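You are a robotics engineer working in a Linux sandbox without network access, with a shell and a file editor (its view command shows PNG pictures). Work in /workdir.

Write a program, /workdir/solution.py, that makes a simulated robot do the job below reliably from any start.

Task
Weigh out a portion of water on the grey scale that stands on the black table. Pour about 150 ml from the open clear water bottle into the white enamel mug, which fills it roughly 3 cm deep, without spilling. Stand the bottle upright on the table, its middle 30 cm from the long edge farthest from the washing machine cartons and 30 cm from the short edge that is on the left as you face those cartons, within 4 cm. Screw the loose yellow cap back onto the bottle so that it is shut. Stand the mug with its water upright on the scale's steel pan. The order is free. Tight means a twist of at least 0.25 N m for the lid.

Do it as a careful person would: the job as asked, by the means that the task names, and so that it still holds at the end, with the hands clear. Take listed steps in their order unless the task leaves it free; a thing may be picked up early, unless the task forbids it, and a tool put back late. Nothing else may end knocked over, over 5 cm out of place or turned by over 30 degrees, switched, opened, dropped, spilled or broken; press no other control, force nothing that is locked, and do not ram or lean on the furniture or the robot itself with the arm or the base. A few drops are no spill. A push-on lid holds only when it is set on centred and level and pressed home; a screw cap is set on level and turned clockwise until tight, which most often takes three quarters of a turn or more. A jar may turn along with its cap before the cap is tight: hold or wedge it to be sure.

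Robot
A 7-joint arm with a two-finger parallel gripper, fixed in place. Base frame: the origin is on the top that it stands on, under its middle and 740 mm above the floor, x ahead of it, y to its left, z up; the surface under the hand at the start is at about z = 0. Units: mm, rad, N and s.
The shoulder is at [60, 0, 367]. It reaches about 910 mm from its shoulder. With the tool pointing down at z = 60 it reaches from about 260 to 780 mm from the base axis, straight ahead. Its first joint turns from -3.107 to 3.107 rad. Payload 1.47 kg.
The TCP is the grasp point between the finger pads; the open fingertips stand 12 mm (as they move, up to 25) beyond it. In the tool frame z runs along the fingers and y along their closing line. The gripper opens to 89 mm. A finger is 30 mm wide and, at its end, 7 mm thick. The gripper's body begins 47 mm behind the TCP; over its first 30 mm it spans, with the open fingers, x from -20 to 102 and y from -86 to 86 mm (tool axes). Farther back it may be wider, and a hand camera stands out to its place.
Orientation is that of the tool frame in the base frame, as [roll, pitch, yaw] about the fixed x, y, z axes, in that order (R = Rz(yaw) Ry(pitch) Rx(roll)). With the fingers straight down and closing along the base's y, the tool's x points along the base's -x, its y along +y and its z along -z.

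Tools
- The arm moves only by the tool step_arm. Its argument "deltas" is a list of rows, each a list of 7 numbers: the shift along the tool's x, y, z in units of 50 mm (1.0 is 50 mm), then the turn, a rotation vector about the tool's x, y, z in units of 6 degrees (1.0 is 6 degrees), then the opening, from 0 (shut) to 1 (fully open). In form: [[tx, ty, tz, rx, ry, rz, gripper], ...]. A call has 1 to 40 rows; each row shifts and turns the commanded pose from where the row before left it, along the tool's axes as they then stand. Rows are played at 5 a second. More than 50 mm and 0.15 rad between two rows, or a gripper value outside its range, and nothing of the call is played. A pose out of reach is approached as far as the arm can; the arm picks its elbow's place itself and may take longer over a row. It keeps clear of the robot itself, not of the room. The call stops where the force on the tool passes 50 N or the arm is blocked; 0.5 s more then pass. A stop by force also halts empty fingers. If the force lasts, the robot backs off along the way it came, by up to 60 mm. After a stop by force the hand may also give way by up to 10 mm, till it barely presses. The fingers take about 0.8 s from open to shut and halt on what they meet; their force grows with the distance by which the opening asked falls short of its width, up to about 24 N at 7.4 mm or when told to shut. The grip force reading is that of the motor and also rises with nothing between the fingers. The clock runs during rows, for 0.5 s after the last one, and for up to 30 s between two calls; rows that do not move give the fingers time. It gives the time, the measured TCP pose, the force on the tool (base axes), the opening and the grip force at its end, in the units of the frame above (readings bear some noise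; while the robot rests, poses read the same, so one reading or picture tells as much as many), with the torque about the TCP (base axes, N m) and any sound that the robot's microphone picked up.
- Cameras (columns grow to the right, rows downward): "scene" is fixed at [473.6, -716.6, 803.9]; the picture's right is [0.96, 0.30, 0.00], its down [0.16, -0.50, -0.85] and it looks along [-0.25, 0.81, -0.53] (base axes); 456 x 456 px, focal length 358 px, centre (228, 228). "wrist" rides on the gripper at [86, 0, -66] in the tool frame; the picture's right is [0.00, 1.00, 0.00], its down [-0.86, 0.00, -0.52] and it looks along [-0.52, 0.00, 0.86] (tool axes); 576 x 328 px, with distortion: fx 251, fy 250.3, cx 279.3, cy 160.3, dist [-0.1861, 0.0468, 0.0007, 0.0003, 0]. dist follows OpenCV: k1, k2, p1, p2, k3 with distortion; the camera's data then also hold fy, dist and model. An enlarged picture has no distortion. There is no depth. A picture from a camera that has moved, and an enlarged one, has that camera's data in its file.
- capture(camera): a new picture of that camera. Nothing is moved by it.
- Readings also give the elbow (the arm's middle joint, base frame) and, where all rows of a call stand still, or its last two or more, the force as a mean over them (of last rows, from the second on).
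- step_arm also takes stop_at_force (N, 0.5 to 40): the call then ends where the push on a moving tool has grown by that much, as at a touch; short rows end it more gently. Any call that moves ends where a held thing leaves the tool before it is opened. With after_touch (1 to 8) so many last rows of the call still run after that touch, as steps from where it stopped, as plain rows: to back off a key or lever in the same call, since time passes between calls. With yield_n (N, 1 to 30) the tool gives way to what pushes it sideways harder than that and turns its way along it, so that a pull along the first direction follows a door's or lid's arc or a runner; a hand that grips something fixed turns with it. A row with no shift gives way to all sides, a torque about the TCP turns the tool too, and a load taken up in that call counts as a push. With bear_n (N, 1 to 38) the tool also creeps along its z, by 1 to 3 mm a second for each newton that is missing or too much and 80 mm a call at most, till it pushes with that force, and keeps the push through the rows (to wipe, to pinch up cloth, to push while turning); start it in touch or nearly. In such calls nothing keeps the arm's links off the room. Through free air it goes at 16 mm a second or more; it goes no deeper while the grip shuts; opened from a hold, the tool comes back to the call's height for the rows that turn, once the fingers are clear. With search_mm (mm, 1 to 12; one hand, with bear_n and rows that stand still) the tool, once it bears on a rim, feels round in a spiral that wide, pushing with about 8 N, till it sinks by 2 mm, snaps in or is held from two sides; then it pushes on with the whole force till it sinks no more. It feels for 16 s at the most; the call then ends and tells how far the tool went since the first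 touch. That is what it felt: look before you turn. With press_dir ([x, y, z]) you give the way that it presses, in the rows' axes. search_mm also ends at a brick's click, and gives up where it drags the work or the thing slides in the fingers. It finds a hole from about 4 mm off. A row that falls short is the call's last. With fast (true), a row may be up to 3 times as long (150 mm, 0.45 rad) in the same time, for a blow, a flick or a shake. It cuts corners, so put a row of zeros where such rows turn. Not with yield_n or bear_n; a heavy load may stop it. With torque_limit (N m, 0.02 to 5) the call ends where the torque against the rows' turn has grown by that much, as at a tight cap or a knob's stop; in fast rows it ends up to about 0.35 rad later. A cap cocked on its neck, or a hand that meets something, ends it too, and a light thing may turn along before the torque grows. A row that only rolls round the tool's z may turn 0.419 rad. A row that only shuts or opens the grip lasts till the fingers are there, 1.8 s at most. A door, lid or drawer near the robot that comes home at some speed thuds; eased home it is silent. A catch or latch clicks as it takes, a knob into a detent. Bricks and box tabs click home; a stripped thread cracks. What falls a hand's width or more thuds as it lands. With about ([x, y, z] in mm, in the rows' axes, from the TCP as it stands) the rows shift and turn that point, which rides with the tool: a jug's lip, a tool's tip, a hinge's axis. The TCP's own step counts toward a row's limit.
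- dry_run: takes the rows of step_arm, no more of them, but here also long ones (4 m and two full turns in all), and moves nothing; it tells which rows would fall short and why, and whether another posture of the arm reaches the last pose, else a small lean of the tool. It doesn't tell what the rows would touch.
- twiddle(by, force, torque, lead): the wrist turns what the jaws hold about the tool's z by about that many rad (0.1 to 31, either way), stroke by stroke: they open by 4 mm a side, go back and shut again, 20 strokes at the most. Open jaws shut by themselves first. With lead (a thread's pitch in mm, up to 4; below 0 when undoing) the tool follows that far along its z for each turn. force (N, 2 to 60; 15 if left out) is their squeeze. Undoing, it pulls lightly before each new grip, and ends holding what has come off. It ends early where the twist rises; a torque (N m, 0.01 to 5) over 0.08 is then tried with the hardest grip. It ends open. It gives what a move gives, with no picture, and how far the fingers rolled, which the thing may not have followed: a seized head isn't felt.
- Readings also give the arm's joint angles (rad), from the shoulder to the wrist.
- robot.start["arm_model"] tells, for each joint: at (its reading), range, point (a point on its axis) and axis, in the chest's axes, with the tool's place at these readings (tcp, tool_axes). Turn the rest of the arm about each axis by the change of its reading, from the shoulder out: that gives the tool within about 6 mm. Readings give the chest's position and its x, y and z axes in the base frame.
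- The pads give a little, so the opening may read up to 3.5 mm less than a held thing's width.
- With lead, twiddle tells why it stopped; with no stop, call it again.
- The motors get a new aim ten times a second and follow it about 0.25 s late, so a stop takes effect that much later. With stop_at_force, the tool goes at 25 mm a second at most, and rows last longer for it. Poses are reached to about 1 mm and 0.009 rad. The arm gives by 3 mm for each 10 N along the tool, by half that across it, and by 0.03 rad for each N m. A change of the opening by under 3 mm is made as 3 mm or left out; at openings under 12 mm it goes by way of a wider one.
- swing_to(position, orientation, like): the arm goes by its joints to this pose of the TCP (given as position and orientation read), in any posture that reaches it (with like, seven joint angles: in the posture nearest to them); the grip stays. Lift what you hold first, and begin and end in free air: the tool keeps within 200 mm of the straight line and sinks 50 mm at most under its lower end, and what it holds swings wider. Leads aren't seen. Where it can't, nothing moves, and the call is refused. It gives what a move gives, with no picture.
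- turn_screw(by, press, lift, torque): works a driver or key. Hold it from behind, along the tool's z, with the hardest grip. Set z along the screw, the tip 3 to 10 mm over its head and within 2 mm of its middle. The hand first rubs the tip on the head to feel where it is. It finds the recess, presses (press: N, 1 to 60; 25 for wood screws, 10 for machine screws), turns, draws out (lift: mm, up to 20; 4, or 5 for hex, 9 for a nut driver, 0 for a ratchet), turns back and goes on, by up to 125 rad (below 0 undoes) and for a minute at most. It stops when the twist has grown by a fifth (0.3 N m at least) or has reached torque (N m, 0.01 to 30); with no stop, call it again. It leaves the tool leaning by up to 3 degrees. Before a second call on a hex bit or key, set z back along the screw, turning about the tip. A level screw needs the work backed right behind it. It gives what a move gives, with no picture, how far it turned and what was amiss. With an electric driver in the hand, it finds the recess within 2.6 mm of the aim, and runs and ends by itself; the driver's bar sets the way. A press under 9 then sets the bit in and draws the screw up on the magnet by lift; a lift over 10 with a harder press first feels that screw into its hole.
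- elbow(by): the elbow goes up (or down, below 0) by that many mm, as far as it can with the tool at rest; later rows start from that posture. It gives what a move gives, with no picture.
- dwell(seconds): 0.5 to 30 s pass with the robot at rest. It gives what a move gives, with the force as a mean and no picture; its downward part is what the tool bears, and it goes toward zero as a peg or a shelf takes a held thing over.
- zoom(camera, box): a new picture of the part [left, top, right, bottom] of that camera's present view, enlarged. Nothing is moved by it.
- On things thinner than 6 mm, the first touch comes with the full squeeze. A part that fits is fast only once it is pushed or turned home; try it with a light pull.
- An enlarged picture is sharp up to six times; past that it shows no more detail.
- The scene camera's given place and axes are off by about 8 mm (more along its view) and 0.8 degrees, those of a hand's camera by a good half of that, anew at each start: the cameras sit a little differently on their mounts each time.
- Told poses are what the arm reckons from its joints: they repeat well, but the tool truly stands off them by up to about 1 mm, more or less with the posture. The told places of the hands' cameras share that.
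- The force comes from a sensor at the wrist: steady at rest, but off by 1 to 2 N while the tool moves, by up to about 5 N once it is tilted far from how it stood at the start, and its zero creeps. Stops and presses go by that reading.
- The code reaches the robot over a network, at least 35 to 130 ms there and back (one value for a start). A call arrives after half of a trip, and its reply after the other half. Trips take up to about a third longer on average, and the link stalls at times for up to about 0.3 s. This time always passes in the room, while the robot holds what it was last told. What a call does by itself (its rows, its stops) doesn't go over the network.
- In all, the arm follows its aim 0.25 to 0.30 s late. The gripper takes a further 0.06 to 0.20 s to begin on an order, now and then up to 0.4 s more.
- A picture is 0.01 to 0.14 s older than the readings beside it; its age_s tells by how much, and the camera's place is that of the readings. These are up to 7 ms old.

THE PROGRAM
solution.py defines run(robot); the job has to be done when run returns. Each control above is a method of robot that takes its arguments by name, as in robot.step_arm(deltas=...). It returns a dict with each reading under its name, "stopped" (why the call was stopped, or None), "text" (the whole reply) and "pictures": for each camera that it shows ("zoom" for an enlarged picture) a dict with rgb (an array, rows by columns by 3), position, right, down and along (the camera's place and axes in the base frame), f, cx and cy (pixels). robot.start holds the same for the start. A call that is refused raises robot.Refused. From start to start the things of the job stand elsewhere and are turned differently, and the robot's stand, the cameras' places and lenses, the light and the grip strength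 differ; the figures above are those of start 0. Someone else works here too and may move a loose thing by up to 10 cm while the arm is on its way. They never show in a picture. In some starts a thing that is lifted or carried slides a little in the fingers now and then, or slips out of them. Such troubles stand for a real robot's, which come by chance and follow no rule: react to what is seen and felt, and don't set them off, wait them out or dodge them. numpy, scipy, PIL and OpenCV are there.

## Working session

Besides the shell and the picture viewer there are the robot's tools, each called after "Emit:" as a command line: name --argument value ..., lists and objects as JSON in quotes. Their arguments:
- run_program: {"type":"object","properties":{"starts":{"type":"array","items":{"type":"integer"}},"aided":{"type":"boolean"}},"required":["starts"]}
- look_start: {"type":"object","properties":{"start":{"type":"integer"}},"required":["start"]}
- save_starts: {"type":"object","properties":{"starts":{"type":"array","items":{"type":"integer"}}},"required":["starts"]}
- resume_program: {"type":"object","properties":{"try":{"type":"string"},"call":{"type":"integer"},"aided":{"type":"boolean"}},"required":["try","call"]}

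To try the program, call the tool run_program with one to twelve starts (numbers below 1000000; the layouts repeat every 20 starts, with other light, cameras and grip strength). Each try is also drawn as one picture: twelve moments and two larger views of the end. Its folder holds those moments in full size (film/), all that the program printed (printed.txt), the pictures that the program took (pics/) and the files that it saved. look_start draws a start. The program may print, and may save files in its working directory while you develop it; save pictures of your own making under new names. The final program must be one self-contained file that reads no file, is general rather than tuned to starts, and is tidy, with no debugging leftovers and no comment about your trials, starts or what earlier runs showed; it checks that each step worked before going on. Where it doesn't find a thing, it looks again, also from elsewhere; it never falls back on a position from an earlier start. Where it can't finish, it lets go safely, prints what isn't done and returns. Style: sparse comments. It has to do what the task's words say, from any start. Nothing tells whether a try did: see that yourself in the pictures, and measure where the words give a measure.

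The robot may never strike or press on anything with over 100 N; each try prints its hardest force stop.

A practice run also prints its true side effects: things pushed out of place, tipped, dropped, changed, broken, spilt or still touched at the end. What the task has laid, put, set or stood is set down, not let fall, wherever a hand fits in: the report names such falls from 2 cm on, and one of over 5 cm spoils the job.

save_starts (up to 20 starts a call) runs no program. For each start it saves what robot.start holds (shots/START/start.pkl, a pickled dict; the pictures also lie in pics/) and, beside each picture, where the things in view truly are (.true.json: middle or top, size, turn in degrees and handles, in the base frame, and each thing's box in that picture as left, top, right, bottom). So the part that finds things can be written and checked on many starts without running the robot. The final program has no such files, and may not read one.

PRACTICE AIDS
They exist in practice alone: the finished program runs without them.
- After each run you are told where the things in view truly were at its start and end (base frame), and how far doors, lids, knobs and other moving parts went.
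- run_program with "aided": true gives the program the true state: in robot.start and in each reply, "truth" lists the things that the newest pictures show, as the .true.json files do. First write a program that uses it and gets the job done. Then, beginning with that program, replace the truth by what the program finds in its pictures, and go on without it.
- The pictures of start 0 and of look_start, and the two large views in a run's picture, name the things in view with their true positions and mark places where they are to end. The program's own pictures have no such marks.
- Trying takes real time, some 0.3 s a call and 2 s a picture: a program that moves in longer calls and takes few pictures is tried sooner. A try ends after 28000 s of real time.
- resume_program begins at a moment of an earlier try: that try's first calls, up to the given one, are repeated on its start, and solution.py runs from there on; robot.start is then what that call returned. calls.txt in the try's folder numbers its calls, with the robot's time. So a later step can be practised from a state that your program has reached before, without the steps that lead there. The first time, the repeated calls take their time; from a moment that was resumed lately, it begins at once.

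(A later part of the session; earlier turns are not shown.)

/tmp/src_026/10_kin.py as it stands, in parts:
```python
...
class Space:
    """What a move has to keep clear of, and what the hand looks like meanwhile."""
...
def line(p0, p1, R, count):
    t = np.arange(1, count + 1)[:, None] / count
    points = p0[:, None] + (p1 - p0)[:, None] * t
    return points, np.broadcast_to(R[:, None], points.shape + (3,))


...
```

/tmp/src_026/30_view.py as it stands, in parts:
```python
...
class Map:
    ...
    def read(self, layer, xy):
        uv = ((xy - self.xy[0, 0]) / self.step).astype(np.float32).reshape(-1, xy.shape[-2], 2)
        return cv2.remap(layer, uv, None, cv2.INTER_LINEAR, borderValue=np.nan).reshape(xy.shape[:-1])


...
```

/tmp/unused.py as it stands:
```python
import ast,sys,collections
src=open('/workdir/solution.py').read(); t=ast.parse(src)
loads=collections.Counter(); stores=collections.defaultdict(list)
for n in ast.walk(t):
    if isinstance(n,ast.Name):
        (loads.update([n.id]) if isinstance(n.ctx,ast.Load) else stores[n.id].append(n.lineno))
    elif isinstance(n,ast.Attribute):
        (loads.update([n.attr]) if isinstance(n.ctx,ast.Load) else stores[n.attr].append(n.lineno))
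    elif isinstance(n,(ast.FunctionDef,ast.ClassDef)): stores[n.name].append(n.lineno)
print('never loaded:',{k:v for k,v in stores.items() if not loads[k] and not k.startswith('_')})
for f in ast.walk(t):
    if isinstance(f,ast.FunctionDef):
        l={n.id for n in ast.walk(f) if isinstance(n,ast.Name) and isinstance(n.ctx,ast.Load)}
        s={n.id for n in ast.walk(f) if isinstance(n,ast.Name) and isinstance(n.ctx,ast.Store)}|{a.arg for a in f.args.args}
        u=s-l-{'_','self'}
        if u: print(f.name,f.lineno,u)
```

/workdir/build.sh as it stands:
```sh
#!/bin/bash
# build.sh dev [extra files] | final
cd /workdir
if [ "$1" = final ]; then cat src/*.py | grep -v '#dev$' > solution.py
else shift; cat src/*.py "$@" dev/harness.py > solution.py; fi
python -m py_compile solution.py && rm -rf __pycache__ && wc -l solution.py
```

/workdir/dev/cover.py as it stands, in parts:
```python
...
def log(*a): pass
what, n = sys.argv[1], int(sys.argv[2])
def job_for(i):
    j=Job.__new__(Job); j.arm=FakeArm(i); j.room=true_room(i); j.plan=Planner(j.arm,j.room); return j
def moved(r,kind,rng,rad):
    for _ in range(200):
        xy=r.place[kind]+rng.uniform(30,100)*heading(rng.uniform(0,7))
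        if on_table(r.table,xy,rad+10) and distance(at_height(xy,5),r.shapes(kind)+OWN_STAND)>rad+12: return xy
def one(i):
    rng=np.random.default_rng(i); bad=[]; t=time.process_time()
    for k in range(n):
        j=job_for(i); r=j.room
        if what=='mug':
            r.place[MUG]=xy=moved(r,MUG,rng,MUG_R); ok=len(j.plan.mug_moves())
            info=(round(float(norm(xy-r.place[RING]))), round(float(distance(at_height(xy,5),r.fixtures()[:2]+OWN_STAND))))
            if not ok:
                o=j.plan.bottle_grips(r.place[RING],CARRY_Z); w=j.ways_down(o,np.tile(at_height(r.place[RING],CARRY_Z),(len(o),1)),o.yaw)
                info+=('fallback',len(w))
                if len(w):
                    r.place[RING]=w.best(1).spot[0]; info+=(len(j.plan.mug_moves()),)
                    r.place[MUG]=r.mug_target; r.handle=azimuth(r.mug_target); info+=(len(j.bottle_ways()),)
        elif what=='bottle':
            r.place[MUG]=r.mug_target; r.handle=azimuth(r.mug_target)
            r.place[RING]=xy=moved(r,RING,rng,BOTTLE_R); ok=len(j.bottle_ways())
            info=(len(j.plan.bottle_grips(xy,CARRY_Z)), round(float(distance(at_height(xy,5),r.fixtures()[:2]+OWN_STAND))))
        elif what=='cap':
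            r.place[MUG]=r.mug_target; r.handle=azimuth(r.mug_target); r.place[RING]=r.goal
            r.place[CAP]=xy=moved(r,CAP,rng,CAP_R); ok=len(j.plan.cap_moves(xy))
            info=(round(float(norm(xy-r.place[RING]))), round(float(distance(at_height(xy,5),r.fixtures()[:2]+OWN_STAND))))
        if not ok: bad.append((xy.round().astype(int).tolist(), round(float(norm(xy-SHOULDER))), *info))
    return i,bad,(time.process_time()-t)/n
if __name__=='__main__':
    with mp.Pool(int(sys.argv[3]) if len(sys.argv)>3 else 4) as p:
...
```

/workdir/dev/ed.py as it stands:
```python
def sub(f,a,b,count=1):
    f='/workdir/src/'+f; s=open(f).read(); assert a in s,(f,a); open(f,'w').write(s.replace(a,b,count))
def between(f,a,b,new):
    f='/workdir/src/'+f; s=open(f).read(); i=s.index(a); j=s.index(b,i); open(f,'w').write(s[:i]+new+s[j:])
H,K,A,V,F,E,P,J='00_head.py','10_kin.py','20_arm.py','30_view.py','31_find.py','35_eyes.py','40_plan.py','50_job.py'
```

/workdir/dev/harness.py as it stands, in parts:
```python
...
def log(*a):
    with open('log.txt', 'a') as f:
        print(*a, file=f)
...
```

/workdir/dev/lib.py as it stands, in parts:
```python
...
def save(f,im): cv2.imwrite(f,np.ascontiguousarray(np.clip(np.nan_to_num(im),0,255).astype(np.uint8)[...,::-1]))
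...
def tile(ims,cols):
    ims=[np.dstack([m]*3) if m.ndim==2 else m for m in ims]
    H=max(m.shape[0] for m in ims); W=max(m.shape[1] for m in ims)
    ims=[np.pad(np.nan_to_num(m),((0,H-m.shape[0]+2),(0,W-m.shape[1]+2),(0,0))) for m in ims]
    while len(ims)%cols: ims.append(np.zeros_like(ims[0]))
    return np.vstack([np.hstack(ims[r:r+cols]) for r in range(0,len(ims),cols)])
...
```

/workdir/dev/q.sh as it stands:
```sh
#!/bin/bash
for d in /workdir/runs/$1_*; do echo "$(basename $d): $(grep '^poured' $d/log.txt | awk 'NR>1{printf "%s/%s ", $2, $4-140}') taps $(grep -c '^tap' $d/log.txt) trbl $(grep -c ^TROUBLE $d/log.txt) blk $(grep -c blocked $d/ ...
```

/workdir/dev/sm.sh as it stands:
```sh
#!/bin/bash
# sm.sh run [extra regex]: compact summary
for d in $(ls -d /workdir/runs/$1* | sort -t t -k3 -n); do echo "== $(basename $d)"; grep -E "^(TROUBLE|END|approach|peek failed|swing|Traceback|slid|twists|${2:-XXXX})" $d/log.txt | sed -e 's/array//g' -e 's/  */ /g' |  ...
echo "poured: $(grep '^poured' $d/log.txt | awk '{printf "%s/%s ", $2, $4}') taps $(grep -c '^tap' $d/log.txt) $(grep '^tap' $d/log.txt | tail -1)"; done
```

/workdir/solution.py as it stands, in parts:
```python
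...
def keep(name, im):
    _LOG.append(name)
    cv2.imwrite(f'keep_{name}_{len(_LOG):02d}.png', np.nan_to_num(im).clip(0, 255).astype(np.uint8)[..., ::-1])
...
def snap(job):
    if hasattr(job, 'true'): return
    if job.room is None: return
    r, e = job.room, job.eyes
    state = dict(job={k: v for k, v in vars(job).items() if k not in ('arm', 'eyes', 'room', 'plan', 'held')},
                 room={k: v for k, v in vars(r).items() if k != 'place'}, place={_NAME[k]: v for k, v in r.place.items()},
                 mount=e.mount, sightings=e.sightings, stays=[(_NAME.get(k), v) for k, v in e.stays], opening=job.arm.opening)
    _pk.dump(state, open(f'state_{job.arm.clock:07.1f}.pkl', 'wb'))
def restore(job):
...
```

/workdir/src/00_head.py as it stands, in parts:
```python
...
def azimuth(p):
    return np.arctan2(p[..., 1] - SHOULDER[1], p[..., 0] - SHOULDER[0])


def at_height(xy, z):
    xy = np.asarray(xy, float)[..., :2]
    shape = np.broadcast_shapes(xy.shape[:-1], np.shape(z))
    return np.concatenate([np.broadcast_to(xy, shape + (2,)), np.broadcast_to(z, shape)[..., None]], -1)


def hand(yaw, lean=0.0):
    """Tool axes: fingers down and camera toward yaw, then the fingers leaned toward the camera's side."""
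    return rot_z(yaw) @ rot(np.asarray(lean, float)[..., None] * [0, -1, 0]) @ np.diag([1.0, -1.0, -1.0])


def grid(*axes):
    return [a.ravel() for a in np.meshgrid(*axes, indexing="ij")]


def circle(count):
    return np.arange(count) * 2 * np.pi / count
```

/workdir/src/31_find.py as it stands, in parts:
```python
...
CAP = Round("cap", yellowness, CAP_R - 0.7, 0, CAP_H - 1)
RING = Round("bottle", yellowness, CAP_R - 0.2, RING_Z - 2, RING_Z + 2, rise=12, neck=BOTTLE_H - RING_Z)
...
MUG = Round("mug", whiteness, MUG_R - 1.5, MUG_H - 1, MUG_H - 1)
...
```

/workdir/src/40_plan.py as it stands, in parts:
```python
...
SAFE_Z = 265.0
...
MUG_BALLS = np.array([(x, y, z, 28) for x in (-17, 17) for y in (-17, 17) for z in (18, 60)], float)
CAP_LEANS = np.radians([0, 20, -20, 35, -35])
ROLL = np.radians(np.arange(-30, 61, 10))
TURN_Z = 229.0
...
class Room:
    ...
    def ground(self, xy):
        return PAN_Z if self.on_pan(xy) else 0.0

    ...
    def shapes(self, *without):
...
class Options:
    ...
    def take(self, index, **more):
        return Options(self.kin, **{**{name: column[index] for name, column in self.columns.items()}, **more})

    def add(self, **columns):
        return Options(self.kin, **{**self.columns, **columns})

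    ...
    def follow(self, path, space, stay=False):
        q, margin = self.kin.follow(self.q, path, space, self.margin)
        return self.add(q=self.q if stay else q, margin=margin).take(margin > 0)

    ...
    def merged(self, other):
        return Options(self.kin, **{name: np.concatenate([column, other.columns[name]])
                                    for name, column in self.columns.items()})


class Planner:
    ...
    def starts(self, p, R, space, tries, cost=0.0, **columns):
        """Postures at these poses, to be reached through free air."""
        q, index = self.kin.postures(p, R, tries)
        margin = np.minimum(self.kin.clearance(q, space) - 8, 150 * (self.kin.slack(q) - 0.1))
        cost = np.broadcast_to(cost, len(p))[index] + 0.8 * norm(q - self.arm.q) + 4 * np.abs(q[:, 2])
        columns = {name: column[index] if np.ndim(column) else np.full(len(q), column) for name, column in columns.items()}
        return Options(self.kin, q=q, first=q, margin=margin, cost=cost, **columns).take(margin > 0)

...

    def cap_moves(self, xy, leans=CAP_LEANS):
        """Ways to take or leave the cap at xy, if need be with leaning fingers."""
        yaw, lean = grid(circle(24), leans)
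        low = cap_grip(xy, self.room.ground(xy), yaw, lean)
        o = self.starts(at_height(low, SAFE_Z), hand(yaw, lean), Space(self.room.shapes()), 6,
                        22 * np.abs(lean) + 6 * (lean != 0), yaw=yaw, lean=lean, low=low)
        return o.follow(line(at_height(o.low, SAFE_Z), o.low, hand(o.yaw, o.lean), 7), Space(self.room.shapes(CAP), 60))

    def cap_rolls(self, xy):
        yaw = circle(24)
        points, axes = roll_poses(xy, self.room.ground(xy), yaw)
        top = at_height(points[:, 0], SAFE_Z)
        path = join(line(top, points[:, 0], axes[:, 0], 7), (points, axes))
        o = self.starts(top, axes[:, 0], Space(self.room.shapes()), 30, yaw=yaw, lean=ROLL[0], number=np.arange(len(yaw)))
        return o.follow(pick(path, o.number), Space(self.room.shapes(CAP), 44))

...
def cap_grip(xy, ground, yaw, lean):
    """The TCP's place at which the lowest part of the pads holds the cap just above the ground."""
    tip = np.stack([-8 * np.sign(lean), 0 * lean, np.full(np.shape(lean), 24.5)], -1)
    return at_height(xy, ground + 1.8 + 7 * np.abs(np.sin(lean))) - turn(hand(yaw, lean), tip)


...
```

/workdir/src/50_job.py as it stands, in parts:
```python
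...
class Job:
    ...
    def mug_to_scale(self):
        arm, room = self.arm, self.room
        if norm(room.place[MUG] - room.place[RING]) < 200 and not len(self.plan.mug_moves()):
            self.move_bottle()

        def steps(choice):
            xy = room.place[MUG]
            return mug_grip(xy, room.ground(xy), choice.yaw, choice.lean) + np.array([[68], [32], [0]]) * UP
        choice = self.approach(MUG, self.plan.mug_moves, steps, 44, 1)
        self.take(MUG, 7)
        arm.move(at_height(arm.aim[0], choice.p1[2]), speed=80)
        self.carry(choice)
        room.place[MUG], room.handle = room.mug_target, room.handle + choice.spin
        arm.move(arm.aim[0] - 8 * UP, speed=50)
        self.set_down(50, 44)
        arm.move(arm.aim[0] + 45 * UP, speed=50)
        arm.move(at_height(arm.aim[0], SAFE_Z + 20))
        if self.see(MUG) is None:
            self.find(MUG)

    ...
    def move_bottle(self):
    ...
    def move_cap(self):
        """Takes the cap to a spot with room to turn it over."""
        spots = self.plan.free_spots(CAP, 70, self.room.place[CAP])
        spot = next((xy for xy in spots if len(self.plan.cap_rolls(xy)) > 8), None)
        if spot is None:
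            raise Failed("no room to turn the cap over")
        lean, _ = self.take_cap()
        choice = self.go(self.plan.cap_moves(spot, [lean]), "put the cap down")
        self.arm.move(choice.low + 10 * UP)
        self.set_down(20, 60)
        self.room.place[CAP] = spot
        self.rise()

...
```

View /tmp/m.png

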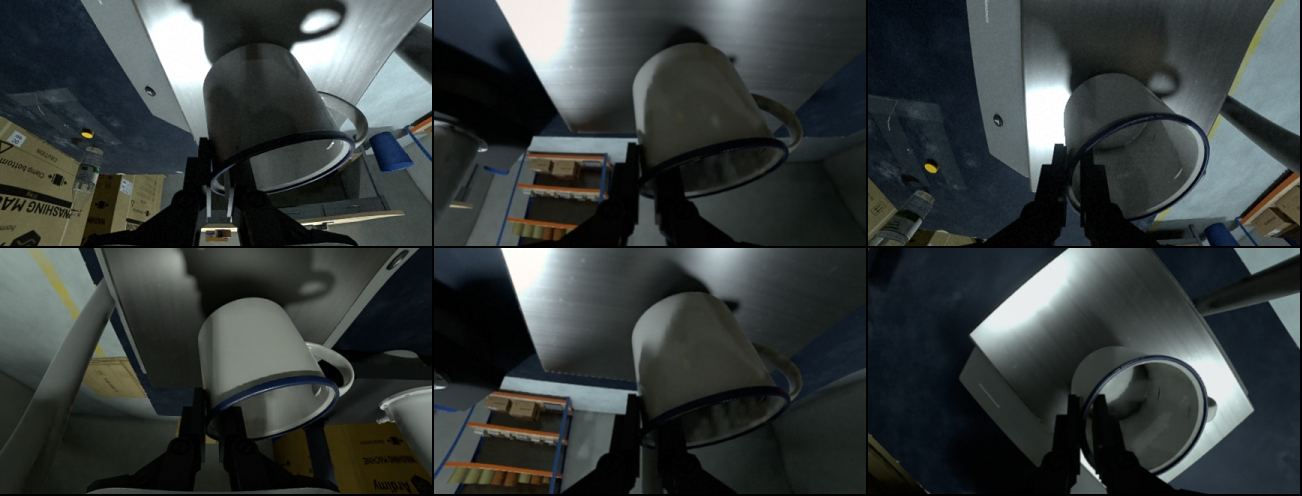

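```bash
cd /workdir && python - <<'EOF'
exec(open('dev/ed.py').read())
sub(J, "self.take(MUG, 7)", "self.take(MUG, 9)")
EOF
cat > dev/stage_b.py <<'EOF'

# staged: the bottle is moved before the mug, and again with the cap loose on it
_m2s, _oc = Job.mug_to_scale, Job.over_cap
_once = set()
def _a(self):
    if 'a' not in _once:
        _once.add('a'); log('staged move 1'); self.move_bottle()
    _m2s(self)
def _b(self):
    if 'b' not in _once:
        _once.add('b'); log('staged move 2'); self.move_bottle()
    _oc(self)
Job.mug_to_scale, Job.over_cap = _a, _b
EOF
./build.sh dev dev/stage_b.py
```

```text
2153 solution.py
```

Emit:
run_program --starts '[5,7,11]'

```text
start 5: the program ran to its end; ended at 682 s after 500 calls; force stops 0; side effects: none; picture: runs/055_start5/film.png
truly, at the start (base frame, mm): water bottle middle [383.0, 57.0, 107.0], turned -128.0 degrees; enamel mug middle [497.0, -164.0, 40.0], turned -162.0 degrees; shop scale pan top [230.0, -406.0, 105.0], turned 135.0 degrees; lid middle [240.0, -56.0, 7.0], turned -45.0 degrees; shop scale tare button middle [303.0, -248.0, 64.0], slid to -0.0 (shut 0.0, open 2.0)
truly, at the end (base frame, mm): water bottle middle [4.0, -213.0, 107.0], turned -162.0 degrees; enamel mug middle [244.0, -403.0, 145.0], turned -72.0 degrees; shop scale pan top [230.0, -406.0, 105.0], turned 135.0 degrees; shop scale middle [244.0, -392.0, 210.0], turned 135.0 degrees; shop scale tare button middle [303.0, -248.0, 64.0], slid to -0.0 (shut 0.0, open 2.0)
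truly, parts that move: shop scale tare button slides from 0 (shut) to 2 (open) mm: -0 at the start, -0 to -0 on the way, -0 at the end; clear tape end turns from 0 (shut) to 140 (open) degrees: 0 at the start, 0 to 0 on the way, 0 at the end; eighth clear tape length turns from 0 (shut) to 140 (open) degrees: 0 at the start, 0 to 0 on the way, 0 at the end; seventh clear tape length turns from 0 (shut) to 140 (open) degrees: 0 at the start, 0 to 0 on the way, 0 at the end

start 7: the program ran to its end; ended at 592 s after 430 calls; force stops 0; side effects: none; picture: runs/055_start7/film.png
truly, at the start (base frame, mm): water bottle middle [537.0, 149.0, 107.0], turned -43.0 degrees; enamel mug middle [597.0, 276.0, 40.0], turned -32.0 degrees; shop scale pan top [458.0, -178.0, 105.0], turned 135.0 degrees; shop scale tare button middle [531.0, -20.0, 64.0], slid to -0.0 (shut 0.0, open 2.0); shop scale middle [472.0, -164.0, 210.0], turned 135.0 degrees
truly, at the end (base frame, mm): water bottle middle [218.0, 2.0, 107.0], turned -127.0 degrees; enamel mug middle [475.0, -177.0, 145.0], turned -77.0 degrees; shop scale pan top [458.0, -178.0, 105.0], turned 135.0 degrees; shop scale middle [472.0, -164.0, 210.0], turned 135.0 degrees; shop scale tare button middle [531.0, -20.0, 64.0], slid to -0.0 (shut 0.0, open 2.0)
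truly, parts that move: shop scale tare button slides from 0 (shut) to 2 (open) mm: -0 at the start, -0 to -0 on the way, -0 at the end

start 11: the program ran to its end; ended at 617 s after 439 calls; force stops 0; side effects: none; picture: runs/055_start11/film.png
truly, at the start (base frame, mm): water bottle middle [530.0, 80.0, 107.0], turned -96.0 degrees; enamel mug middle [505.0, -48.0, 40.0], turned -62.0 degrees; shop scale pan top [200.0, 403.0, 105.0], turned 0.0 degrees; shop scale middle [200.0, 383.0, 210.0], turned 0.0 degrees; shop scale tare button middle [260.0, 239.0, 64.0], slid to -0.0 (shut 0.0, open 2.0)
truly, at the end (base frame, mm): water bottle middle [497.0, 399.0, 107.0], turned -108.0 degrees; enamel mug middle [204.0, 395.0, 145.0], turned 58.0 degrees; shop scale pan top [200.0, 403.0, 105.0], turned 0.0 degrees; shop scale middle [200.0, 383.0, 210.0], turned 0.0 degrees; shop scale tare button middle [260.0, 239.0, 64.0], slid to -0.0 (shut 0.0, open 2.0); lid middle [497.0, 399.0, 210.0], turned -104.0 degrees
truly, parts that move: shop scale tare button slides from 0 (shut) to 2 (open) mm: -0 at the start, -0 to -0 on the way, -0 at the end
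```

```bash
cd /workdir && dev/q.sh 055; dev/sm.sh 055 "staged|cap top" | cut -c1-130; python - <<'EOF'
exec(open('/workdir/dev/lib.py').read())
ims=[]
for d in ('055_start5','055_start7','052_start118'):
    for f in sorted(glob.glob(f'/workdir/runs/{d}/pics/*_zoom.png'))[-2:]:
        ims.append(cv2.resize(cv2.imread(f)[...,::-1],(320,182),interpolation=cv2.INTER_AREA))
save('/tmp/m.png',tile(ims,4))
EOF
```

```text
055_start11: 96/80 152/145  taps 1 trbl 1 blk 0 brk 0 strokes 1  11 16 23 31 32 34] True
055_start5: 100/90 145/150  taps 1 trbl 0 blk 0 brk 1 strokes 1  27 30 31 30 31 31] True
055_start7: 105/105 149/155  taps 2 trbl 0 blk 0 brk 0 strokes 1  19 24 30 33 34 33] True
== 055_start5
staged move 1
slid 4.0
staged move 2
slid 4.0
cap top [ 387.4 -154. 242.5]
twists [ 4 3 2 1 3 4 4 4 4 4 4 3 4 17 21 27 30 31 30 31 31] True
approach broken off bottle 0
END 682 [] []
poured: 0/140 100/230 145/290  taps 1 tap [ 0.2 -0.5 -6.5]
== 055_start7
staged move 1
cap top [349.7 157.4 242.3]
twists [ 4 4 4 3 5 4 4 5 4 4 4 5 4 3 12 19 24 30 33 34 33] True
END 591 [] []
poured: 0/140 105/245 149/295  taps 2 tap [-0.3 -0.  -6.7]
== 055_start11
staged move 1
TROUBLE stopped in row 5: the held thing left the tool; the commanded pose is now the measured one 266 [496.8 396.3 194.8] 31.2
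slid 4.0
cap top [497.8 399.4 242.4]
twists [ 4 4 2 3 3 2 3 3 4 4 3 4 3 4 11 16 23 31 32 34] True
END 616 [] ['stopped in row 5: the held thing left the tool; the commanded pose is now the measured one']
poured: 0/140 96/220 152/285  taps 1 tap [ 0.7  0.4 -7.6]
```

View /tmp/m.png

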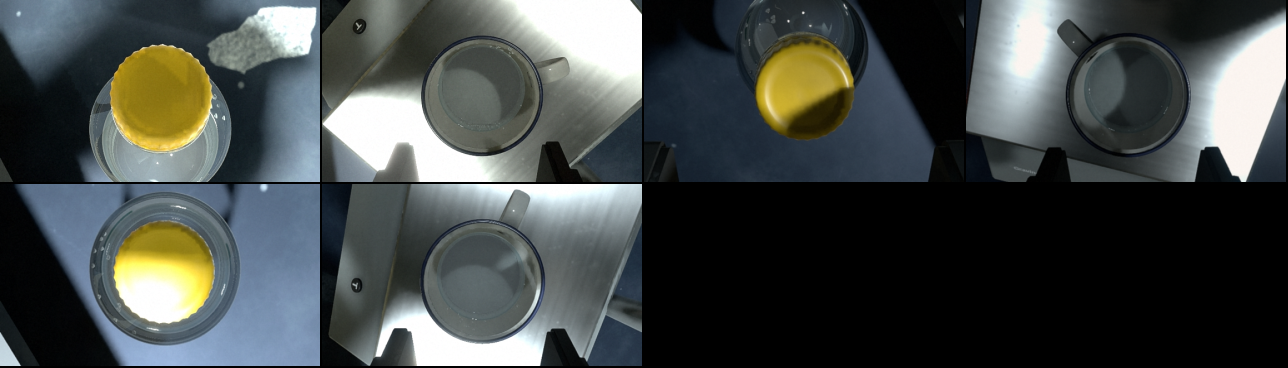

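```bash
cd /workdir && export OMP_NUM_THREADS=1 OPENBLAS_NUM_THREADS=1; sed -i 's/rng.uniform(30,100)/rng.uniform(60,100)/; s/default_rng(i)/default_rng(i+100)/' dev/cover.py; (python dev/cover.py cap 40 2; python dev/cover.py bottle 14 2) > /tmp/cover.txt 2>&1; cat /tmp/cover.txt
```

```text
5 [([222, -129], 207, 227, 42), ([216, -138], 209, 219, 40), ([233, -129], 216, 237, 35), ([199, -144], 200, 201, 48)]
8 [([494, 717], 838, 341, 150), ([484, 740], 852, 330, 161), ([459, 779], 875, 308, 184), ([435, 756], 843, 282, 154), ([472, 746], 852, 319, 160), ([528, 708], 848, 376, 169), ([486, 734], 849, 333, 159), ([384, 644], 721, 249, 37), ([498, 754], 872, 345, 182), ([503, 724], 849, 350, 161), ([423, 761], 843, 270, 156), ([510, 743], 868, 357, 180), ([463, 748], 850, 310, 158), ([375, 644], 716, 242, 36), ([513, 721], 851, 360, 167)]
9 [([239, -31], 181, 235, 49), ([239, -47], 185, 219, 49), ([246, -57], 194, 214, 42)]
18 [([213, -124], 197, 223, 48), ([205, -133], 197, 212, 49), ([181, -122], 171, 194, 43), ([216, -132], 204, 222, 41)]
cap failures 26 of 800 time 0.3
8 [([471, 793], 893, 0, 202), ([490, 756], 870, 0, 178), ([351, 703], 761, 0, 96), ([461, 816], 909, 0, 220), ([437, 855], 934, 0, 251), ([412, 832], 903, 0, 225), ([496, 753], 870, 0, 179), ([372, 829], 886, 0, 222), ([450, 822], 910, 0, 222)]
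bottle failures 9 of 280 time 5.1
```

```bash
cd /workdir && cat > /tmp/chk.py <<'EOF'
exec(open('/workdir/dev/cover.py').read().replace("what, n = sys.argv[1], int(sys.argv[2])","").split("if __name__")[0])
cases={5:[[222,-129],[216,-138],[233,-129],[199,-144]],8:[[384,644],[375,644],[408,642],[420,611],[440,700]],9:[[239,-31],[239,-47],[246,-57]],18:[[213,-124],[205,-133],[181,-122],[216,-132]]}
def moves(self,xy,leans,width,n=24,tries=6):
    yaw, lean = grid(circle(n), np.radians(leans))
    low = cap_grip(xy, 0, yaw, lean)
    o = self.starts(at_height(low, SAFE_Z), hand(yaw, lean), Space(self.room.shapes()), tries, 0, yaw=yaw, lean=lean, low=low)
    o = o.follow(line(at_height(o.low, SAFE_Z), o.low, hand(o.yaw, o.lean), 7), Space(self.room.shapes(CAP), width))
    return (round(float(o.margin.max()),1), int(np.degrees(o.lean[o.margin.argmax()]).round())) if len(o) else None
for i,xs in cases.items():
    j=job_for(i); r=j.room; r.place[MUG]=r.mug_target; r.handle=azimuth(r.mug_target); r.place[RING]=r.goal
    for xy in xs:
        r.place[CAP]=xy=np.array(xy,float); L=[0,20,-20,35,-35]
        print(i,xy,moves(j.plan,xy,L,60),'fine',moves(j.plan,xy,[0,10,-10,20,-20,28,-28,35,-35],60,72,10),'w44',moves(j.plan,xy,L,44),'l48',moves(j.plan,xy,[48,-48],60), 'both',moves(j.plan,xy,[0,10,-10,20,-20,28,-28,35,-35,45,-45],44,72,10))
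EOF
export OMP_NUM_THREADS=1; time python /tmp/chk.py
```

```text
5 [ 222. -129.] None fine (10.7, -10) w44 (1.2, -35) l48 (4.0, 48) both (9.8, -10)
5 [ 216. -138.] (0.8, 0) fine (5.1, 10) w44 (1.3, 0) l48 None both (6.9, 0)
5 [ 233. -129.] None fine (8.8, -10) w44 (3.2, 0) l48 (8.9, 48) both (11.3, -10)
5 [ 199. -144.] None fine (5.1, 10) w44 None l48 (0.8, 48) both (4.8, 35)
8 [384. 644.] None fine (4.8, 10) w44 None l48 None both (4.8, 10)
8 [375. 644.] None fine (2.9, 10) w44 None l48 None both (2.9, 10)
8 [408. 642.] None fine (11.0, 10) w44 None l48 None both (11.0, 10)
8 [420. 611.] None fine (1.4, 10) w44 None l48 None both (1.4, 10)
8 [440. 700.] (19.8, 35) fine (25.7, 28) w44 (21.1, 35) l48 (7.0, 48) both (25.7, 28)
9 [239. -31.] None fine (6.3, 10) w44 (2.9, -35) l48 None both (8.6, 45)
9 [239. -47.] None fine (2.7, 10) w44 (2.8, 35) l48 None both (4.8, 45)
9 [246. -57.] None fine (5.8, 10) w44 None l48 None both (5.8, 10)
18 [ 213. -124.] None fine (9.6, 10) w44 (7.6, 35) l48 None both (11.9, 45)
18 [ 205. -133.] None fine None w44 (6.7, -35) l48 None both (8.3, 45)
18 [ 181. -122.] (5.3, 0) fine (6.7, -10) w44 (5.4, -35) l48 None both (8.9, 45)
18 [ 216. -132.] None fine (5.1, 10) w44 None l48 None both (7.2, 10)
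real	0m40.410s
user	0m38.665s
sys	0m1.674s
```

```bash
cd /workdir && python - <<'EOF'
exec(open('dev/ed.py').read())
between(P, "    def cap_moves(self, xy, leans=CAP_LEANS):", "    def cap_rolls", '''    def cap_moves(self, xy):
        """Ways to take the cap at xy, if need be with leaning fingers. In a tight place the search is finer."""
        found = self.cap_reaches(xy, circle(24), np.radians([0, 20, -20, 35, -35]))
        if not np.any(found.margin > 6):
            found = found.merged(self.cap_reaches(xy, circle(72), np.radians([0, 10, -10, 20, -20, 28, -28, 35, -35])))
        return found

    def cap_reaches(self, xy, yaws, leans):
        yaw, lean = grid(yaws, leans)
        low = cap_grip(xy, self.room.ground(xy), yaw, lean)
        o = self.starts(at_height(low, SAFE_Z), hand(yaw, lean), Space(self.room.shapes()), 6,
                        22 * np.abs(lean) + 6 * (lean != 0), yaw=yaw, lean=lean, low=low)
        return o.follow(line(at_height(o.low, SAFE_Z), o.low, hand(o.yaw, o.lean), 7), Space(self.room.shapes(CAP), 60))

''')
sub(P, "CAP_LEANS = np.radians([0, 20, -20, 35, -35])\n", "")
sub(J, "self.plan.cap_moves(spot, [lean])", "self.plan.cap_reaches(spot, circle(24), [lean])")
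EOF
grep -n "CAP_LEANS\|cap_moves\|cap_reaches" src/*.py | cut -c1-140; export OMP_NUM_THREADS=1 OPENBLAS_NUM_THREADS=1; python dev/cover.py cap 40 2
cat > dev/stage_c.py <<'EOF'

# staged: only the cap, with a slight lean
def _cm(self, xy):
    k = int(abs(self.room.place[RING][0]) / 20) % 4
    for lean in np.roll([10, -10, 28, -10], k):
        o = self.cap_reaches(xy, circle(72), np.radians([lean]))
        if np.any(o.margin > 8):
            log('staged lean', lean); return o
Planner.cap_moves = _cm
Job.mug_on_pan = Job.portion_in = lambda self: True
def _w(self): self.weighed = True
Job.weigh = _w
def _d(self): raise SystemExit
Job.deliver = _d
EOF
./build.sh dev dev/stage_c.py
```

```text
src/40_plan.py:329:    def cap_moves(self, xy):
src/40_plan.py:331:        found = self.cap_reaches(xy, circle(24), np.radians([0, 20, -20, 35, -35]))
src/40_plan.py:333:            found = found.merged(self.cap_reaches(xy, circle(72), np.radians([0, 10, -10, 20, -20, 28, -28, 35, -35])))
src/40_plan.py:336:    def cap_reaches(self, xy, yaws, leans):
src/50_job.py:515:        choice = self.approach(CAP, lambda: self.plan.cap_moves(room.place[CAP]), steps, 60, 1)
src/50_job.py:531:        choice = self.go(self.plan.cap_reaches(spot, circle(24), [lean]), "put the cap down")
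5 [([216, -138], 209, 219, 40), ([199, -144], 200, 201, 48)]
8 [([494, 717], 838, 341, 150), ([484, 740], 852, 330, 161), ([459, 779], 875, 308, 184), ([435, 756], 843, 282, 154), ([472, 746], 852, 319, 160), ([528, 708], 848, 376, 169), ([486, 734], 849, 333, 159), ([498, 754], 872, 345, 182), ([503, 724], 849, 350, 161), ([423, 761], 843, 270, 156), ([510, 743], 868, 357, 180), ([463, 748], 850, 310, 158), ([513, 721], 851, 360, 167)]
cap failures 15 of 800 time 0.3
2159 solution.py
```

Emit:
run_program --starts '[5,7,10,13]'

```text
start 5: the program ran to its end; ended at 269 s after 211 calls; force stops 0; side effects: none; picture: runs/056_start5/film.png
truly, at the start (base frame, mm): water bottle middle [383.0, 57.0, 107.0], turned -128.0 degrees; enamel mug middle [497.0, -164.0, 40.0], turned -162.0 degrees; shop scale pan top [230.0, -406.0, 105.0], turned 135.0 degrees; lid middle [240.0, -56.0, 7.0], turned -45.0 degrees; shop scale tare button middle [303.0, -248.0, 64.0], slid to -0.0 (shut 0.0, open 2.0)
truly, at the end (base frame, mm): water bottle middle [383.0, 55.0, 107.0], turned -137.0 degrees; enamel mug middle [497.0, -164.0, 40.0], turned -162.0 degrees; shop scale pan top [230.0, -406.0, 105.0], turned 135.0 degrees; lid middle [383.0, 55.0, 210.0], turned -41.0 degrees
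truly, parts that move: shop scale tare button slides from 0 (shut) to 2 (open) mm: -0 at the start, -0 to -0 on the way, -0 at the end

start 7: the program ran to its end; ended at 135 s after 91 calls; force stops 0; side effects: none; picture: runs/056_start7/film.png
truly, at the start (base frame, mm): water bottle middle [537.0, 149.0, 107.0], turned -43.0 degrees; enamel mug middle [597.0, 276.0, 40.0], turned -32.0 degrees; shop scale pan top [458.0, -178.0, 105.0], turned 135.0 degrees; shop scale tare button middle [531.0, -20.0, 64.0], slid to -0.0 (shut 0.0, open 2.0); shop scale middle [472.0, -164.0, 210.0], turned 135.0 degrees
truly, at the end (base frame, mm): water bottle middle [537.0, 149.0, 107.0], turned -43.0 degrees; enamel mug middle [597.0, 276.0, 40.0], turned -32.0 degrees; shop scale pan top [458.0, -178.0, 105.0], turned 135.0 degrees; lid middle [452.0, 156.0, 7.0], turned -45.0 degrees; shop scale tare button middle [531.0, -20.0, 64.0], slid to -0.0 (shut 0.0, open 2.0); shop scale middle [472.0, -164.0, 210.0], turned 135.0 degrees
truly, parts that move: shop scale tare button slides from 0 (shut) to 2 (open) mm: -0 at the start, -0 to -0 on the way, -0 at the end
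mbda: self.plan.cap_moves(room.place[CAP]), steps, 60, 1)
  File "solution.py", line 1522, in approach
    choice = self.go(planned(), f"get at the {kind.name}")
  File "solution.py", line 1367, in go
    if not len(options):
           ~~~^^^^^^^^^
TypeError: object of type 'NoneType' has no len()

start 10: the program ran to its end; ended at 263 s after 209 calls; force stops 0; side effects: none; picture: runs/056_start10/film.png
truly, at the start (base frame, mm): water bottle middle [605.0, 54.0, 107.0], turned 132.0 degrees; enamel mug middle [433.0, 261.0, 40.0], turned 112.0 degrees; packing table top [250.0, 295.0, 0.0], turned -180.0 degrees; shop scale pan top [250.0, 571.0, 105.0], turned 0.0 degrees; shop scale middle [250.0, 551.0, 210.0], turned 0.0 degrees; shop scale tare button middle [310.0, 407.0, 64.0], slid to -0.0 (shut 0.0, open 2.0)
truly, at the end (base frame, mm): water bottle middle [606.0, 52.0, 107.0], turned 124.0 degrees; enamel mug middle [433.0, 261.0, 40.0], turned 112.0 degrees; packing table top [250.0, 295.0, 0.0], turned -180.0 degrees; shop scale pan top [250.0, 571.0, 105.0], turned 0.0 degrees; lid middle [606.0, 52.0, 210.0], turned -152.0 degrees
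truly, parts that move: shop scale tare button slides from 0 (shut) to 2 (open) mm: -0 at the start, -0 to -0 on the way, -0 at the end

start 13: the program ran to its end; ended at 281 s after 219 calls; force stops 0; side effects: none; picture: runs/056_start13/film.png
truly, at the start (base frame, mm): water bottle middle [361.0, 288.0, 107.0], turned 33.0 degrees; enamel mug middle [658.0, 65.0, 40.0], turned 133.0 degrees; shop scale pan top [442.0, -194.0, 105.0], turned 135.0 degrees
truly, at the end (base frame, mm): water bottle middle [361.0, 289.0, 107.0], turned 21.0 degrees; enamel mug middle [658.0, 65.0, 40.0], turned 133.0 degrees; shop scale pan top [442.0, -194.0, 105.0], turned 135.0 degrees; lid middle [361.0, 289.0, 210.0], turned 110.0 degrees
truly, parts that move: shop scale tare button slides from 0 (shut) to 2 (open) mm: -0 at the start, -0 to -0 on the way, -0 at the end
```

```bash
cd /workdir && grep -h "staged lean\|^tap\|^twists" runs/056_*/log.txt | tr -s ' ' | cut -c1-100; ./build.sh final; python /tmp/unused.py; awk 'length>128{print FNR": "length}' solution.py; grep -c "log(\|#dev\|snap(\|restore(\|keep(" solution.py; cp solution.py dev/final_v2.py; md5sum solution.py
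```

```text
staged lean 28
tap [-0.2 0.3 -6.4]
twists [ 3 3 3 0 4 4 2 4 4 3 3 4 13 18 25 28 31 23 30 29 33 31] True
staged lean 28
tap [-0.3 -0.5 -0.2]
tap [ 0. 0.6 -6.5]
twists [ 3 4 3 2 3 3 4 3 2 3 3 2 8 20 25 31 35 37] True
staged lean -10
tap [ 0.7 -0.1 -5.8]
twists [ 3 3 4 3 2 3 4 3 3 3 2 2 13 17 20 24 31 28 28 30 26 31 26] True
2067 solution.py
never loaded: {'run': [2043]}
3
1573d1d902961d4d50bde1184decf81d  solution.py
```

Emit:
run_program --starts '[120,121,122,123,124,125,126,127,128,131]'

```text
start 120: the program ran to its end; ended at 475 s after 357 calls; force stops 0; side effects: none; picture: runs/057_start120/film.png
truly, at the start (base frame, mm): water bottle middle [573.0, 250.0, 107.0], turned -31.0 degrees; enamel mug middle [370.0, 77.0, 40.0], turned 83.0 degrees; shop scale pan top [250.0, 407.0, 105.0], turned 0.0 degrees; shop scale tare button middle [310.0, 243.0, 64.0], slid to -0.0 (shut 0.0, open 2.0); lid middle [490.0, 120.0, 7.0], turned 180.0 degrees; shop scale middle [250.0, 387.0, 210.0], turned 0.0 degrees
truly, at the end (base frame, mm): water bottle middle [543.0, 399.0, 107.0], turned -39.0 degrees; enamel mug middle [253.0, 398.0, 145.0], turned 69.0 degrees; shop scale pan top [250.0, 407.0, 105.0], turned 0.0 degrees; shop scale middle [250.0, 387.0, 210.0], turned 0.0 degrees; shop scale tare button middle [310.0, 243.0, 64.0], slid to -0.0 (shut 0.0, open 2.0); lid middle [543.0, 399.0, 210.0], turned -71.0 degrees
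truly, parts that move: shop scale tare button slides from 0 (shut) to 2 (open) mm: -0 at the start, -0 to -0 on the way, -0 at the end; orange gun hub spring slides from 0 (shut) to 4 (open) mm: -0 at the start, -0 to -0 on the way, -0 at the end; orange gun hub turns from 0 (shut) to 360 (open) degrees: -0 at the start, -0 to -0 on the way, -0 at the end; orange gun brake knob turns from 0 (shut) to 180 (open) degrees: 0 at the start, 0 to 0 on the way, 0 at the end; orange gun tape guide turns from 0 (shut) to 38 (open) degrees: -0.2 at the start, -0.2 to -0.2 on the way, -0.2 at the end; orange gun roller turns from 0 (shut) to 360 (open) degrees: -0 at the start, -0 to -0 on the way, -0 at the end; orange gun wiper turns from -20 (shut) to 50 (open) degrees: 0 at the start, 0 to 0 on the way, 0 at the end

start 121: the program ran to its end; ended at 501 s after 357 calls; force stops 0; side effects: none; picture: runs/057_start121/film.png
truly, at the start (base frame, mm): water bottle middle [659.0, 149.0, 107.0], turned -25.0 degrees; enamel mug middle [299.0, 123.0, 40.0], turned 64.0 degrees; shop scale pan top [200.0, 445.0, 105.0], turned 0.0 degrees; lid middle [440.0, 120.0, 7.0], turned 180.0 degrees
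truly, at the end (base frame, mm): water bottle middle [501.0, 403.0, 107.0], turned 18.0 degrees; enamel mug middle [200.0, 441.0, 145.0], turned 109.0 degrees; shop scale pan top [200.0, 445.0, 105.0], turned 0.0 degrees; shop scale middle [200.0, 425.0, 210.0], turned 0.0 degrees; shop scale tare button middle [260.0, 281.0, 64.0], slid to -0.0 (shut 0.0, open 2.0); lid middle [501.0, 403.0, 210.0], turned 26.0 degrees
truly, parts that move: shop scale tare button slides from 0 (shut) to 2 (open) mm: -0 at the start, -0 to -0 on the way, -0 at the end

start 122: the program ran to its end; ended at 581 s after 420 calls; force stops 0; side effects: none; picture: runs/057_start122/film.png
truly, at the start (base frame, mm): water bottle middle [405.0, -42.0, 107.0], turned 59.0 degrees; enamel mug middle [515.0, -382.0, 40.0], turned -9.0 degrees; shop scale pan top [192.0, -450.0, 105.0], turned 90.0 degrees; lid middle [430.0, -210.0, 7.0], turned -90.0 degrees; shop scale tare button middle [355.0, -390.0, 64.0], slid to -0.0 (shut 0.0, open 2.0)
truly, at the end (base frame, mm): water bottle middle [175.0, -168.0, 107.0], turned 18.0 degrees; enamel mug middle [214.0, -459.0, 145.0], turned -84.0 degrees; shop scale pan top [192.0, -450.0, 105.0], turned 90.0 degrees; shop scale middle [212.0, -450.0, 210.0], turned 90.0 degrees; shop scale tare button middle [355.0, -390.0, 64.0], slid to -0.0 (shut 0.0, open 2.0)
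truly, parts that move: shop scale tare button slides from 0 (shut) to 2 (open) mm: -0 at the start, -0 to -0 on the way, -0 at the end

start 123: the program ran to its end; ended at 472 s after 345 calls; force stops 0; side effects: none; picture: runs/057_start123/film.png
truly, at the start (base frame, mm): water bottle middle [630.0, -14.0, 107.0], turned -99.0 degrees; enamel mug middle [300.0, 79.0, 40.0], turned 77.0 degrees; shop scale pan top [250.0, 450.0, 105.0], turned 0.0 degrees; lid middle [490.0, 70.0, 7.0], turned 180.0 degrees
truly, at the end (base frame, mm): water bottle middle [548.0, 347.0, 107.0], turned -94.0 degrees; enamel mug middle [254.0, 445.0, 145.0], turned 106.0 degrees; packing table top [250.0, 245.0, 0.0], turned 180.0 degrees; shop scale pan top [250.0, 450.0, 105.0], turned 0.0 degrees; shop scale middle [250.0, 430.0, 210.0], turned 0.0 degrees; shop scale tare button middle [310.0, 286.0, 64.0], slid to -0.0 (shut 0.0, open 2.0); lid middle [548.0, 347.0, 210.0], turned -59.0 degrees
truly, parts that move: shop scale tare button slides from 0 (shut) to 2 (open) mm: -0 at the start, -0 to -0 on the way, -0 at the end

start 124: the program ran to its end; ended at 487 s after 350 calls; force stops 0; side effects: none; picture: runs/057_start124/film.png
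truly, at the start (base frame, mm): water bottle middle [543.0, -36.0, 107.0], turned -121.0 degrees; enamel mug middle [340.0, -38.0, 40.0], turned -101.0 degrees; packing table top [200.0, 295.0, 0.0], turned -180.0 degrees
truly, at the end (base frame, mm): water bottle middle [506.0, 405.0, 107.0], turned -108.0 degrees; enamel mug middle [206.0, 459.0, 145.0], turned 63.0 degrees; shop scale pan top [200.0, 475.0, 105.0], turned 0.0 degrees; shop scale middle [200.0, 455.0, 210.0], turned 0.0 degrees; shop scale tare button middle [260.0, 311.0, 64.0], slid to -0.0 (shut 0.0, open 2.0); lid middle [506.0, 405.0, 210.0], turned -38.0 degrees
truly, parts that move: shop scale tare button slides from 0 (shut) to 2 (open) mm: -0 at the start, -0 to -0 on the way, -0 at the end

start 125: the program ran to its end; ended at 810 s after 570 calls; force stops 0; side effects: none; picture: runs/057_start125/film.png
truly, at the start (base frame, mm): water bottle middle [383.0, 57.0, 107.0], turned -128.0 degrees; enamel mug middle [497.0, -164.0, 40.0], turned -162.0 degrees; shop scale pan top [230.0, -406.0, 105.0], turned 135.0 degrees; shop scale tare button middle [303.0, -248.0, 64.0], slid to -0.0 (shut 0.0, open 2.0); lid middle [240.0, -56.0, 7.0], turned -45.0 degrees
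truly, at the end (base frame, mm): water bottle middle [6.0, -212.0, 107.0], turned 115.0 degrees; enamel mug middle [247.0, -404.0, 145.0], turned -71.0 degrees; shop scale pan top [230.0, -406.0, 105.0], turned 135.0 degrees; shop scale middle [244.0, -392.0, 210.0], turned 135.0 degrees; shop scale tare button middle [303.0, -248.0, 64.0], slid to -0.0 (shut 0.0, open 2.0); lid middle [6.0, -212.0, 210.0], turned -64.0 degrees
truly, parts that move: shop scale tare button slides from 0 (shut) to 2 (open) mm: -0 at the start, -0 to -0 on the way, -0 at the end; orange gun brake knob turns from 0 (shut) to 180 (open) degrees: 0 at the start, 0 to 0 on the way, 0 at the end; orange gun hub spring slides from 0 (shut) to 4 (open) mm: -0 at the start, -0 to -0 on the way, -0 at the end; orange gun hub turns from 0 (shut) to 360 (open) degrees: -0 at the start, -0 to -0 on the way, -0 at the end; orange gun tape guide turns from 0 (shut) to 38 (open) degrees: -0.2 at the start, -0.2 to -0.2 on the way, -0.2 at the end

start 126: the program ran to its end; ended at 577 s after 447 calls; force stops 0; side effects: none; picture: runs/057_start126/film.png
truly, at the start (base frame, mm): water bottle middle [610.0, 278.0, 107.0], turned 174.0 degrees; enamel mug middle [550.0, 171.0, 40.0], turned -12.0 degrees; packing table top [250.0, 245.0, 0.0], turned 180.0 degrees; shop scale pan top [250.0, 447.0, 105.0], turned 0.0 degrees; shop scale middle [250.0, 427.0, 210.0], turned 0.0 degrees; shop scale tare button middle [310.0, 283.0, 64.0], slid to -0.0 (shut 0.0, open 2.0)
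truly, at the end (base frame, mm): water bottle middle [551.0, 350.0, 107.0], turned 172.0 degrees; enamel mug middle [254.0, 440.0, 145.0], turned 65.0 degrees; packing table top [250.0, 245.0, 0.0], turned 180.0 degrees; shop scale pan top [250.0, 447.0, 105.0], turned 0.0 degrees; shop scale middle [250.0, 427.0, 210.0], turned 0.0 degrees; shop scale tare button middle [310.0, 283.0, 64.0], slid to -0.0 (shut 0.0, open 2.0); lid middle [551.0, 350.0, 210.0], turned -103.0 degrees
truly, parts that move: shop scale tare button slides from 0 (shut) to 2 (open) mm: -0 at the start, -0 to -0 on the way, -0 at the end

start 127: the program ran to its end; ended at 577 s after 411 calls; force stops 0; side effects: none; picture: runs/057_start127/film.png
truly, at the start (base frame, mm): water bottle middle [537.0, 149.0, 107.0], turned -43.0 degrees; enamel mug middle [597.0, 276.0, 40.0], turned -32.0 degrees; shop scale pan top [458.0, -178.0, 105.0], turned 135.0 degrees; shop scale middle [472.0, -164.0, 210.0], turned 135.0 degrees; shop scale tare button middle [531.0, -20.0, 64.0], slid to -0.0 (shut 0.0, open 2.0)
truly, at the end (base frame, mm): water bottle middle [213.0, 5.0, 107.0], turned -98.0 degrees; enamel mug middle [481.0, -161.0, 145.0], turned -16.0 degrees; shop scale pan top [458.0, -178.0, 105.0], turned 135.0 degrees; shop scale middle [472.0, -164.0, 210.0], turned 135.0 degrees; lid middle [213.0, 5.0, 210.0], turned 84.0 degrees
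truly, parts that move: shop scale tare button slides from 0 (shut) to 2 (open) mm: -0 at the start, -0 to -0 on the way, -0 at the end

start 128: the program ran to its end; ended at 698 s after 530 calls; force stops 0; side effects: none; picture: runs/057_start128/film.png
truly, at the start (base frame, mm): water bottle middle [411.0, 758.0, 107.0], turned 104.0 degrees; enamel mug middle [485.0, 379.0, 40.0], turned 15.0 degrees; shop scale pan top [192.0, 450.0, 105.0], turned 90.0 degrees; shop scale middle [212.0, 450.0, 210.0], turned 90.0 degrees; shop scale tare button middle [356.0, 510.0, 64.0], slid to -0.0 (shut 0.0, open 2.0); orange gun brake knob middle [232.0, 0.0, 83.0], turned to 0.0 degrees (shut 0.0, open 180.0); orange gun hub spring middle [250.0, 31.0, 38.0], slid to -0.0 (shut 0.0, open 4.0); orange gun hub middle [232.0, 0.0, 37.0], turned to -0.0 degrees (shut 0.0, open 360.0)
truly, at the end (base frame, mm): water bottle middle [153.0, 751.0, 107.0], turned 93.0 degrees; enamel mug middle [218.0, 460.0, 145.0], turned 61.0 degrees; shop scale pan top [192.0, 450.0, 105.0], turned 90.0 degrees; shop scale middle [212.0, 450.0, 210.0], turned 90.0 degrees; shop scale tare button middle [356.0, 510.0, 64.0], slid to -0.0 (shut 0.0, open 2.0); lid middle [153.0, 751.0, 210.0], turned -48.0 degrees
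truly, parts that move: shop scale tare button slides from 0 (shut) to 2 (open) mm: -0 at the start, -0 to -0 on the way, -0 at the end; orange gun brake knob turns from 0 (shut) to 180 (open) degrees: 0 at the start, 0 to 0 on the way, 0 at the end; orange gun hub spring slides from 0 (shut) to 4 (open) mm: -0 at the start, -0 to -0 on the way, -0 at the end; orange gun hub turns from 0 (shut) to 360 (open) degrees: -0 at the start, -0 to -0 on the way, -0 at the end; clear tape end turns from 0 (shut) to 140 (open) degrees: 0 at the start, 0 to 0 on the way, 0 at the end; eighth clear tape length turns from 0 (shut) to 140 (open) degrees: 0 at the start, 0 to 0 on the way, 0 at the end; seventh clear tape length turns from 0 (shut) to 140 (open) degrees: 0 at the start, 0 to 0 on the way, 0 at the end; sixth clear tape length turns from 0 (shut) to 140 (open) degrees: 0 at the start, 0 to 0 on the way, 0 at the end

start 131: the program ran to its end; ended at 1006 s after 850 calls; force stops 0; side effects: water/cap on the floor; picture: runs/057_start131/film.png
truly, at the start (base frame, mm): water bottle middle [530.0, 80.0, 107.0], turned -96.0 degrees; enamel mug middle [505.0, -48.0, 40.0], turned -62.0 degrees; shop scale pan top [200.0, 403.0, 105.0], turned 0.0 degrees; shop scale middle [200.0, 383.0, 210.0], turned 0.0 degrees; shop scale tare button middle [260.0, 239.0, 64.0], slid to -0.0 (shut 0.0, open 2.0)
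truly, at the end (base frame, mm): water bottle middle [497.0, 393.0, 107.0], turned -85.0 degrees; enamel mug middle [215.0, 388.0, 145.0], turned 26.0 degrees; shop scale pan top [200.0, 403.0, 105.0], turned 0.0 degrees
truly, parts that move: shop scale tare button slides from 0 (shut) to 2 (open) mm: -0 at the start, -0 to -0 on the way, -0 at the end; fourth clear tape length turns from 0 (shut) to 140 (open) degrees: 0 at the start, 0 to 0 on the way, 0 at the end; third clear tape length turns from 0 (shut) to 140 (open) degrees: 0 at the start, 0 to 0 on the way, 0 at the end; fifth clear tape length turns from 0 (shut) to 140 (open) degrees: -0 at the start, -0 to -0 on the way, -0 at the end; second clear tape length turns from 0 (shut) to 140 (open) degrees: -0 at the start, -0 to -0 on the way, -0 at the end; sixth clear tape length turns from 0 (shut) to 140 (open) degrees: 0 at the start, 0 to 0 on the way, 0 at the end; first clear tape length turns from 0 (shut) to 140 (open) degrees: -0 at the start, -0 to -0 on the way, -0 at the end; orange gun tape guide turns from 0 (shut) to 38 (open) degrees: -0.2 at the start, -0.2 to -0.2 on the way, -0.2 at the end
Not done: setting the cap on; screwing the cap on; tightening the cap - because the cap was not found
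```

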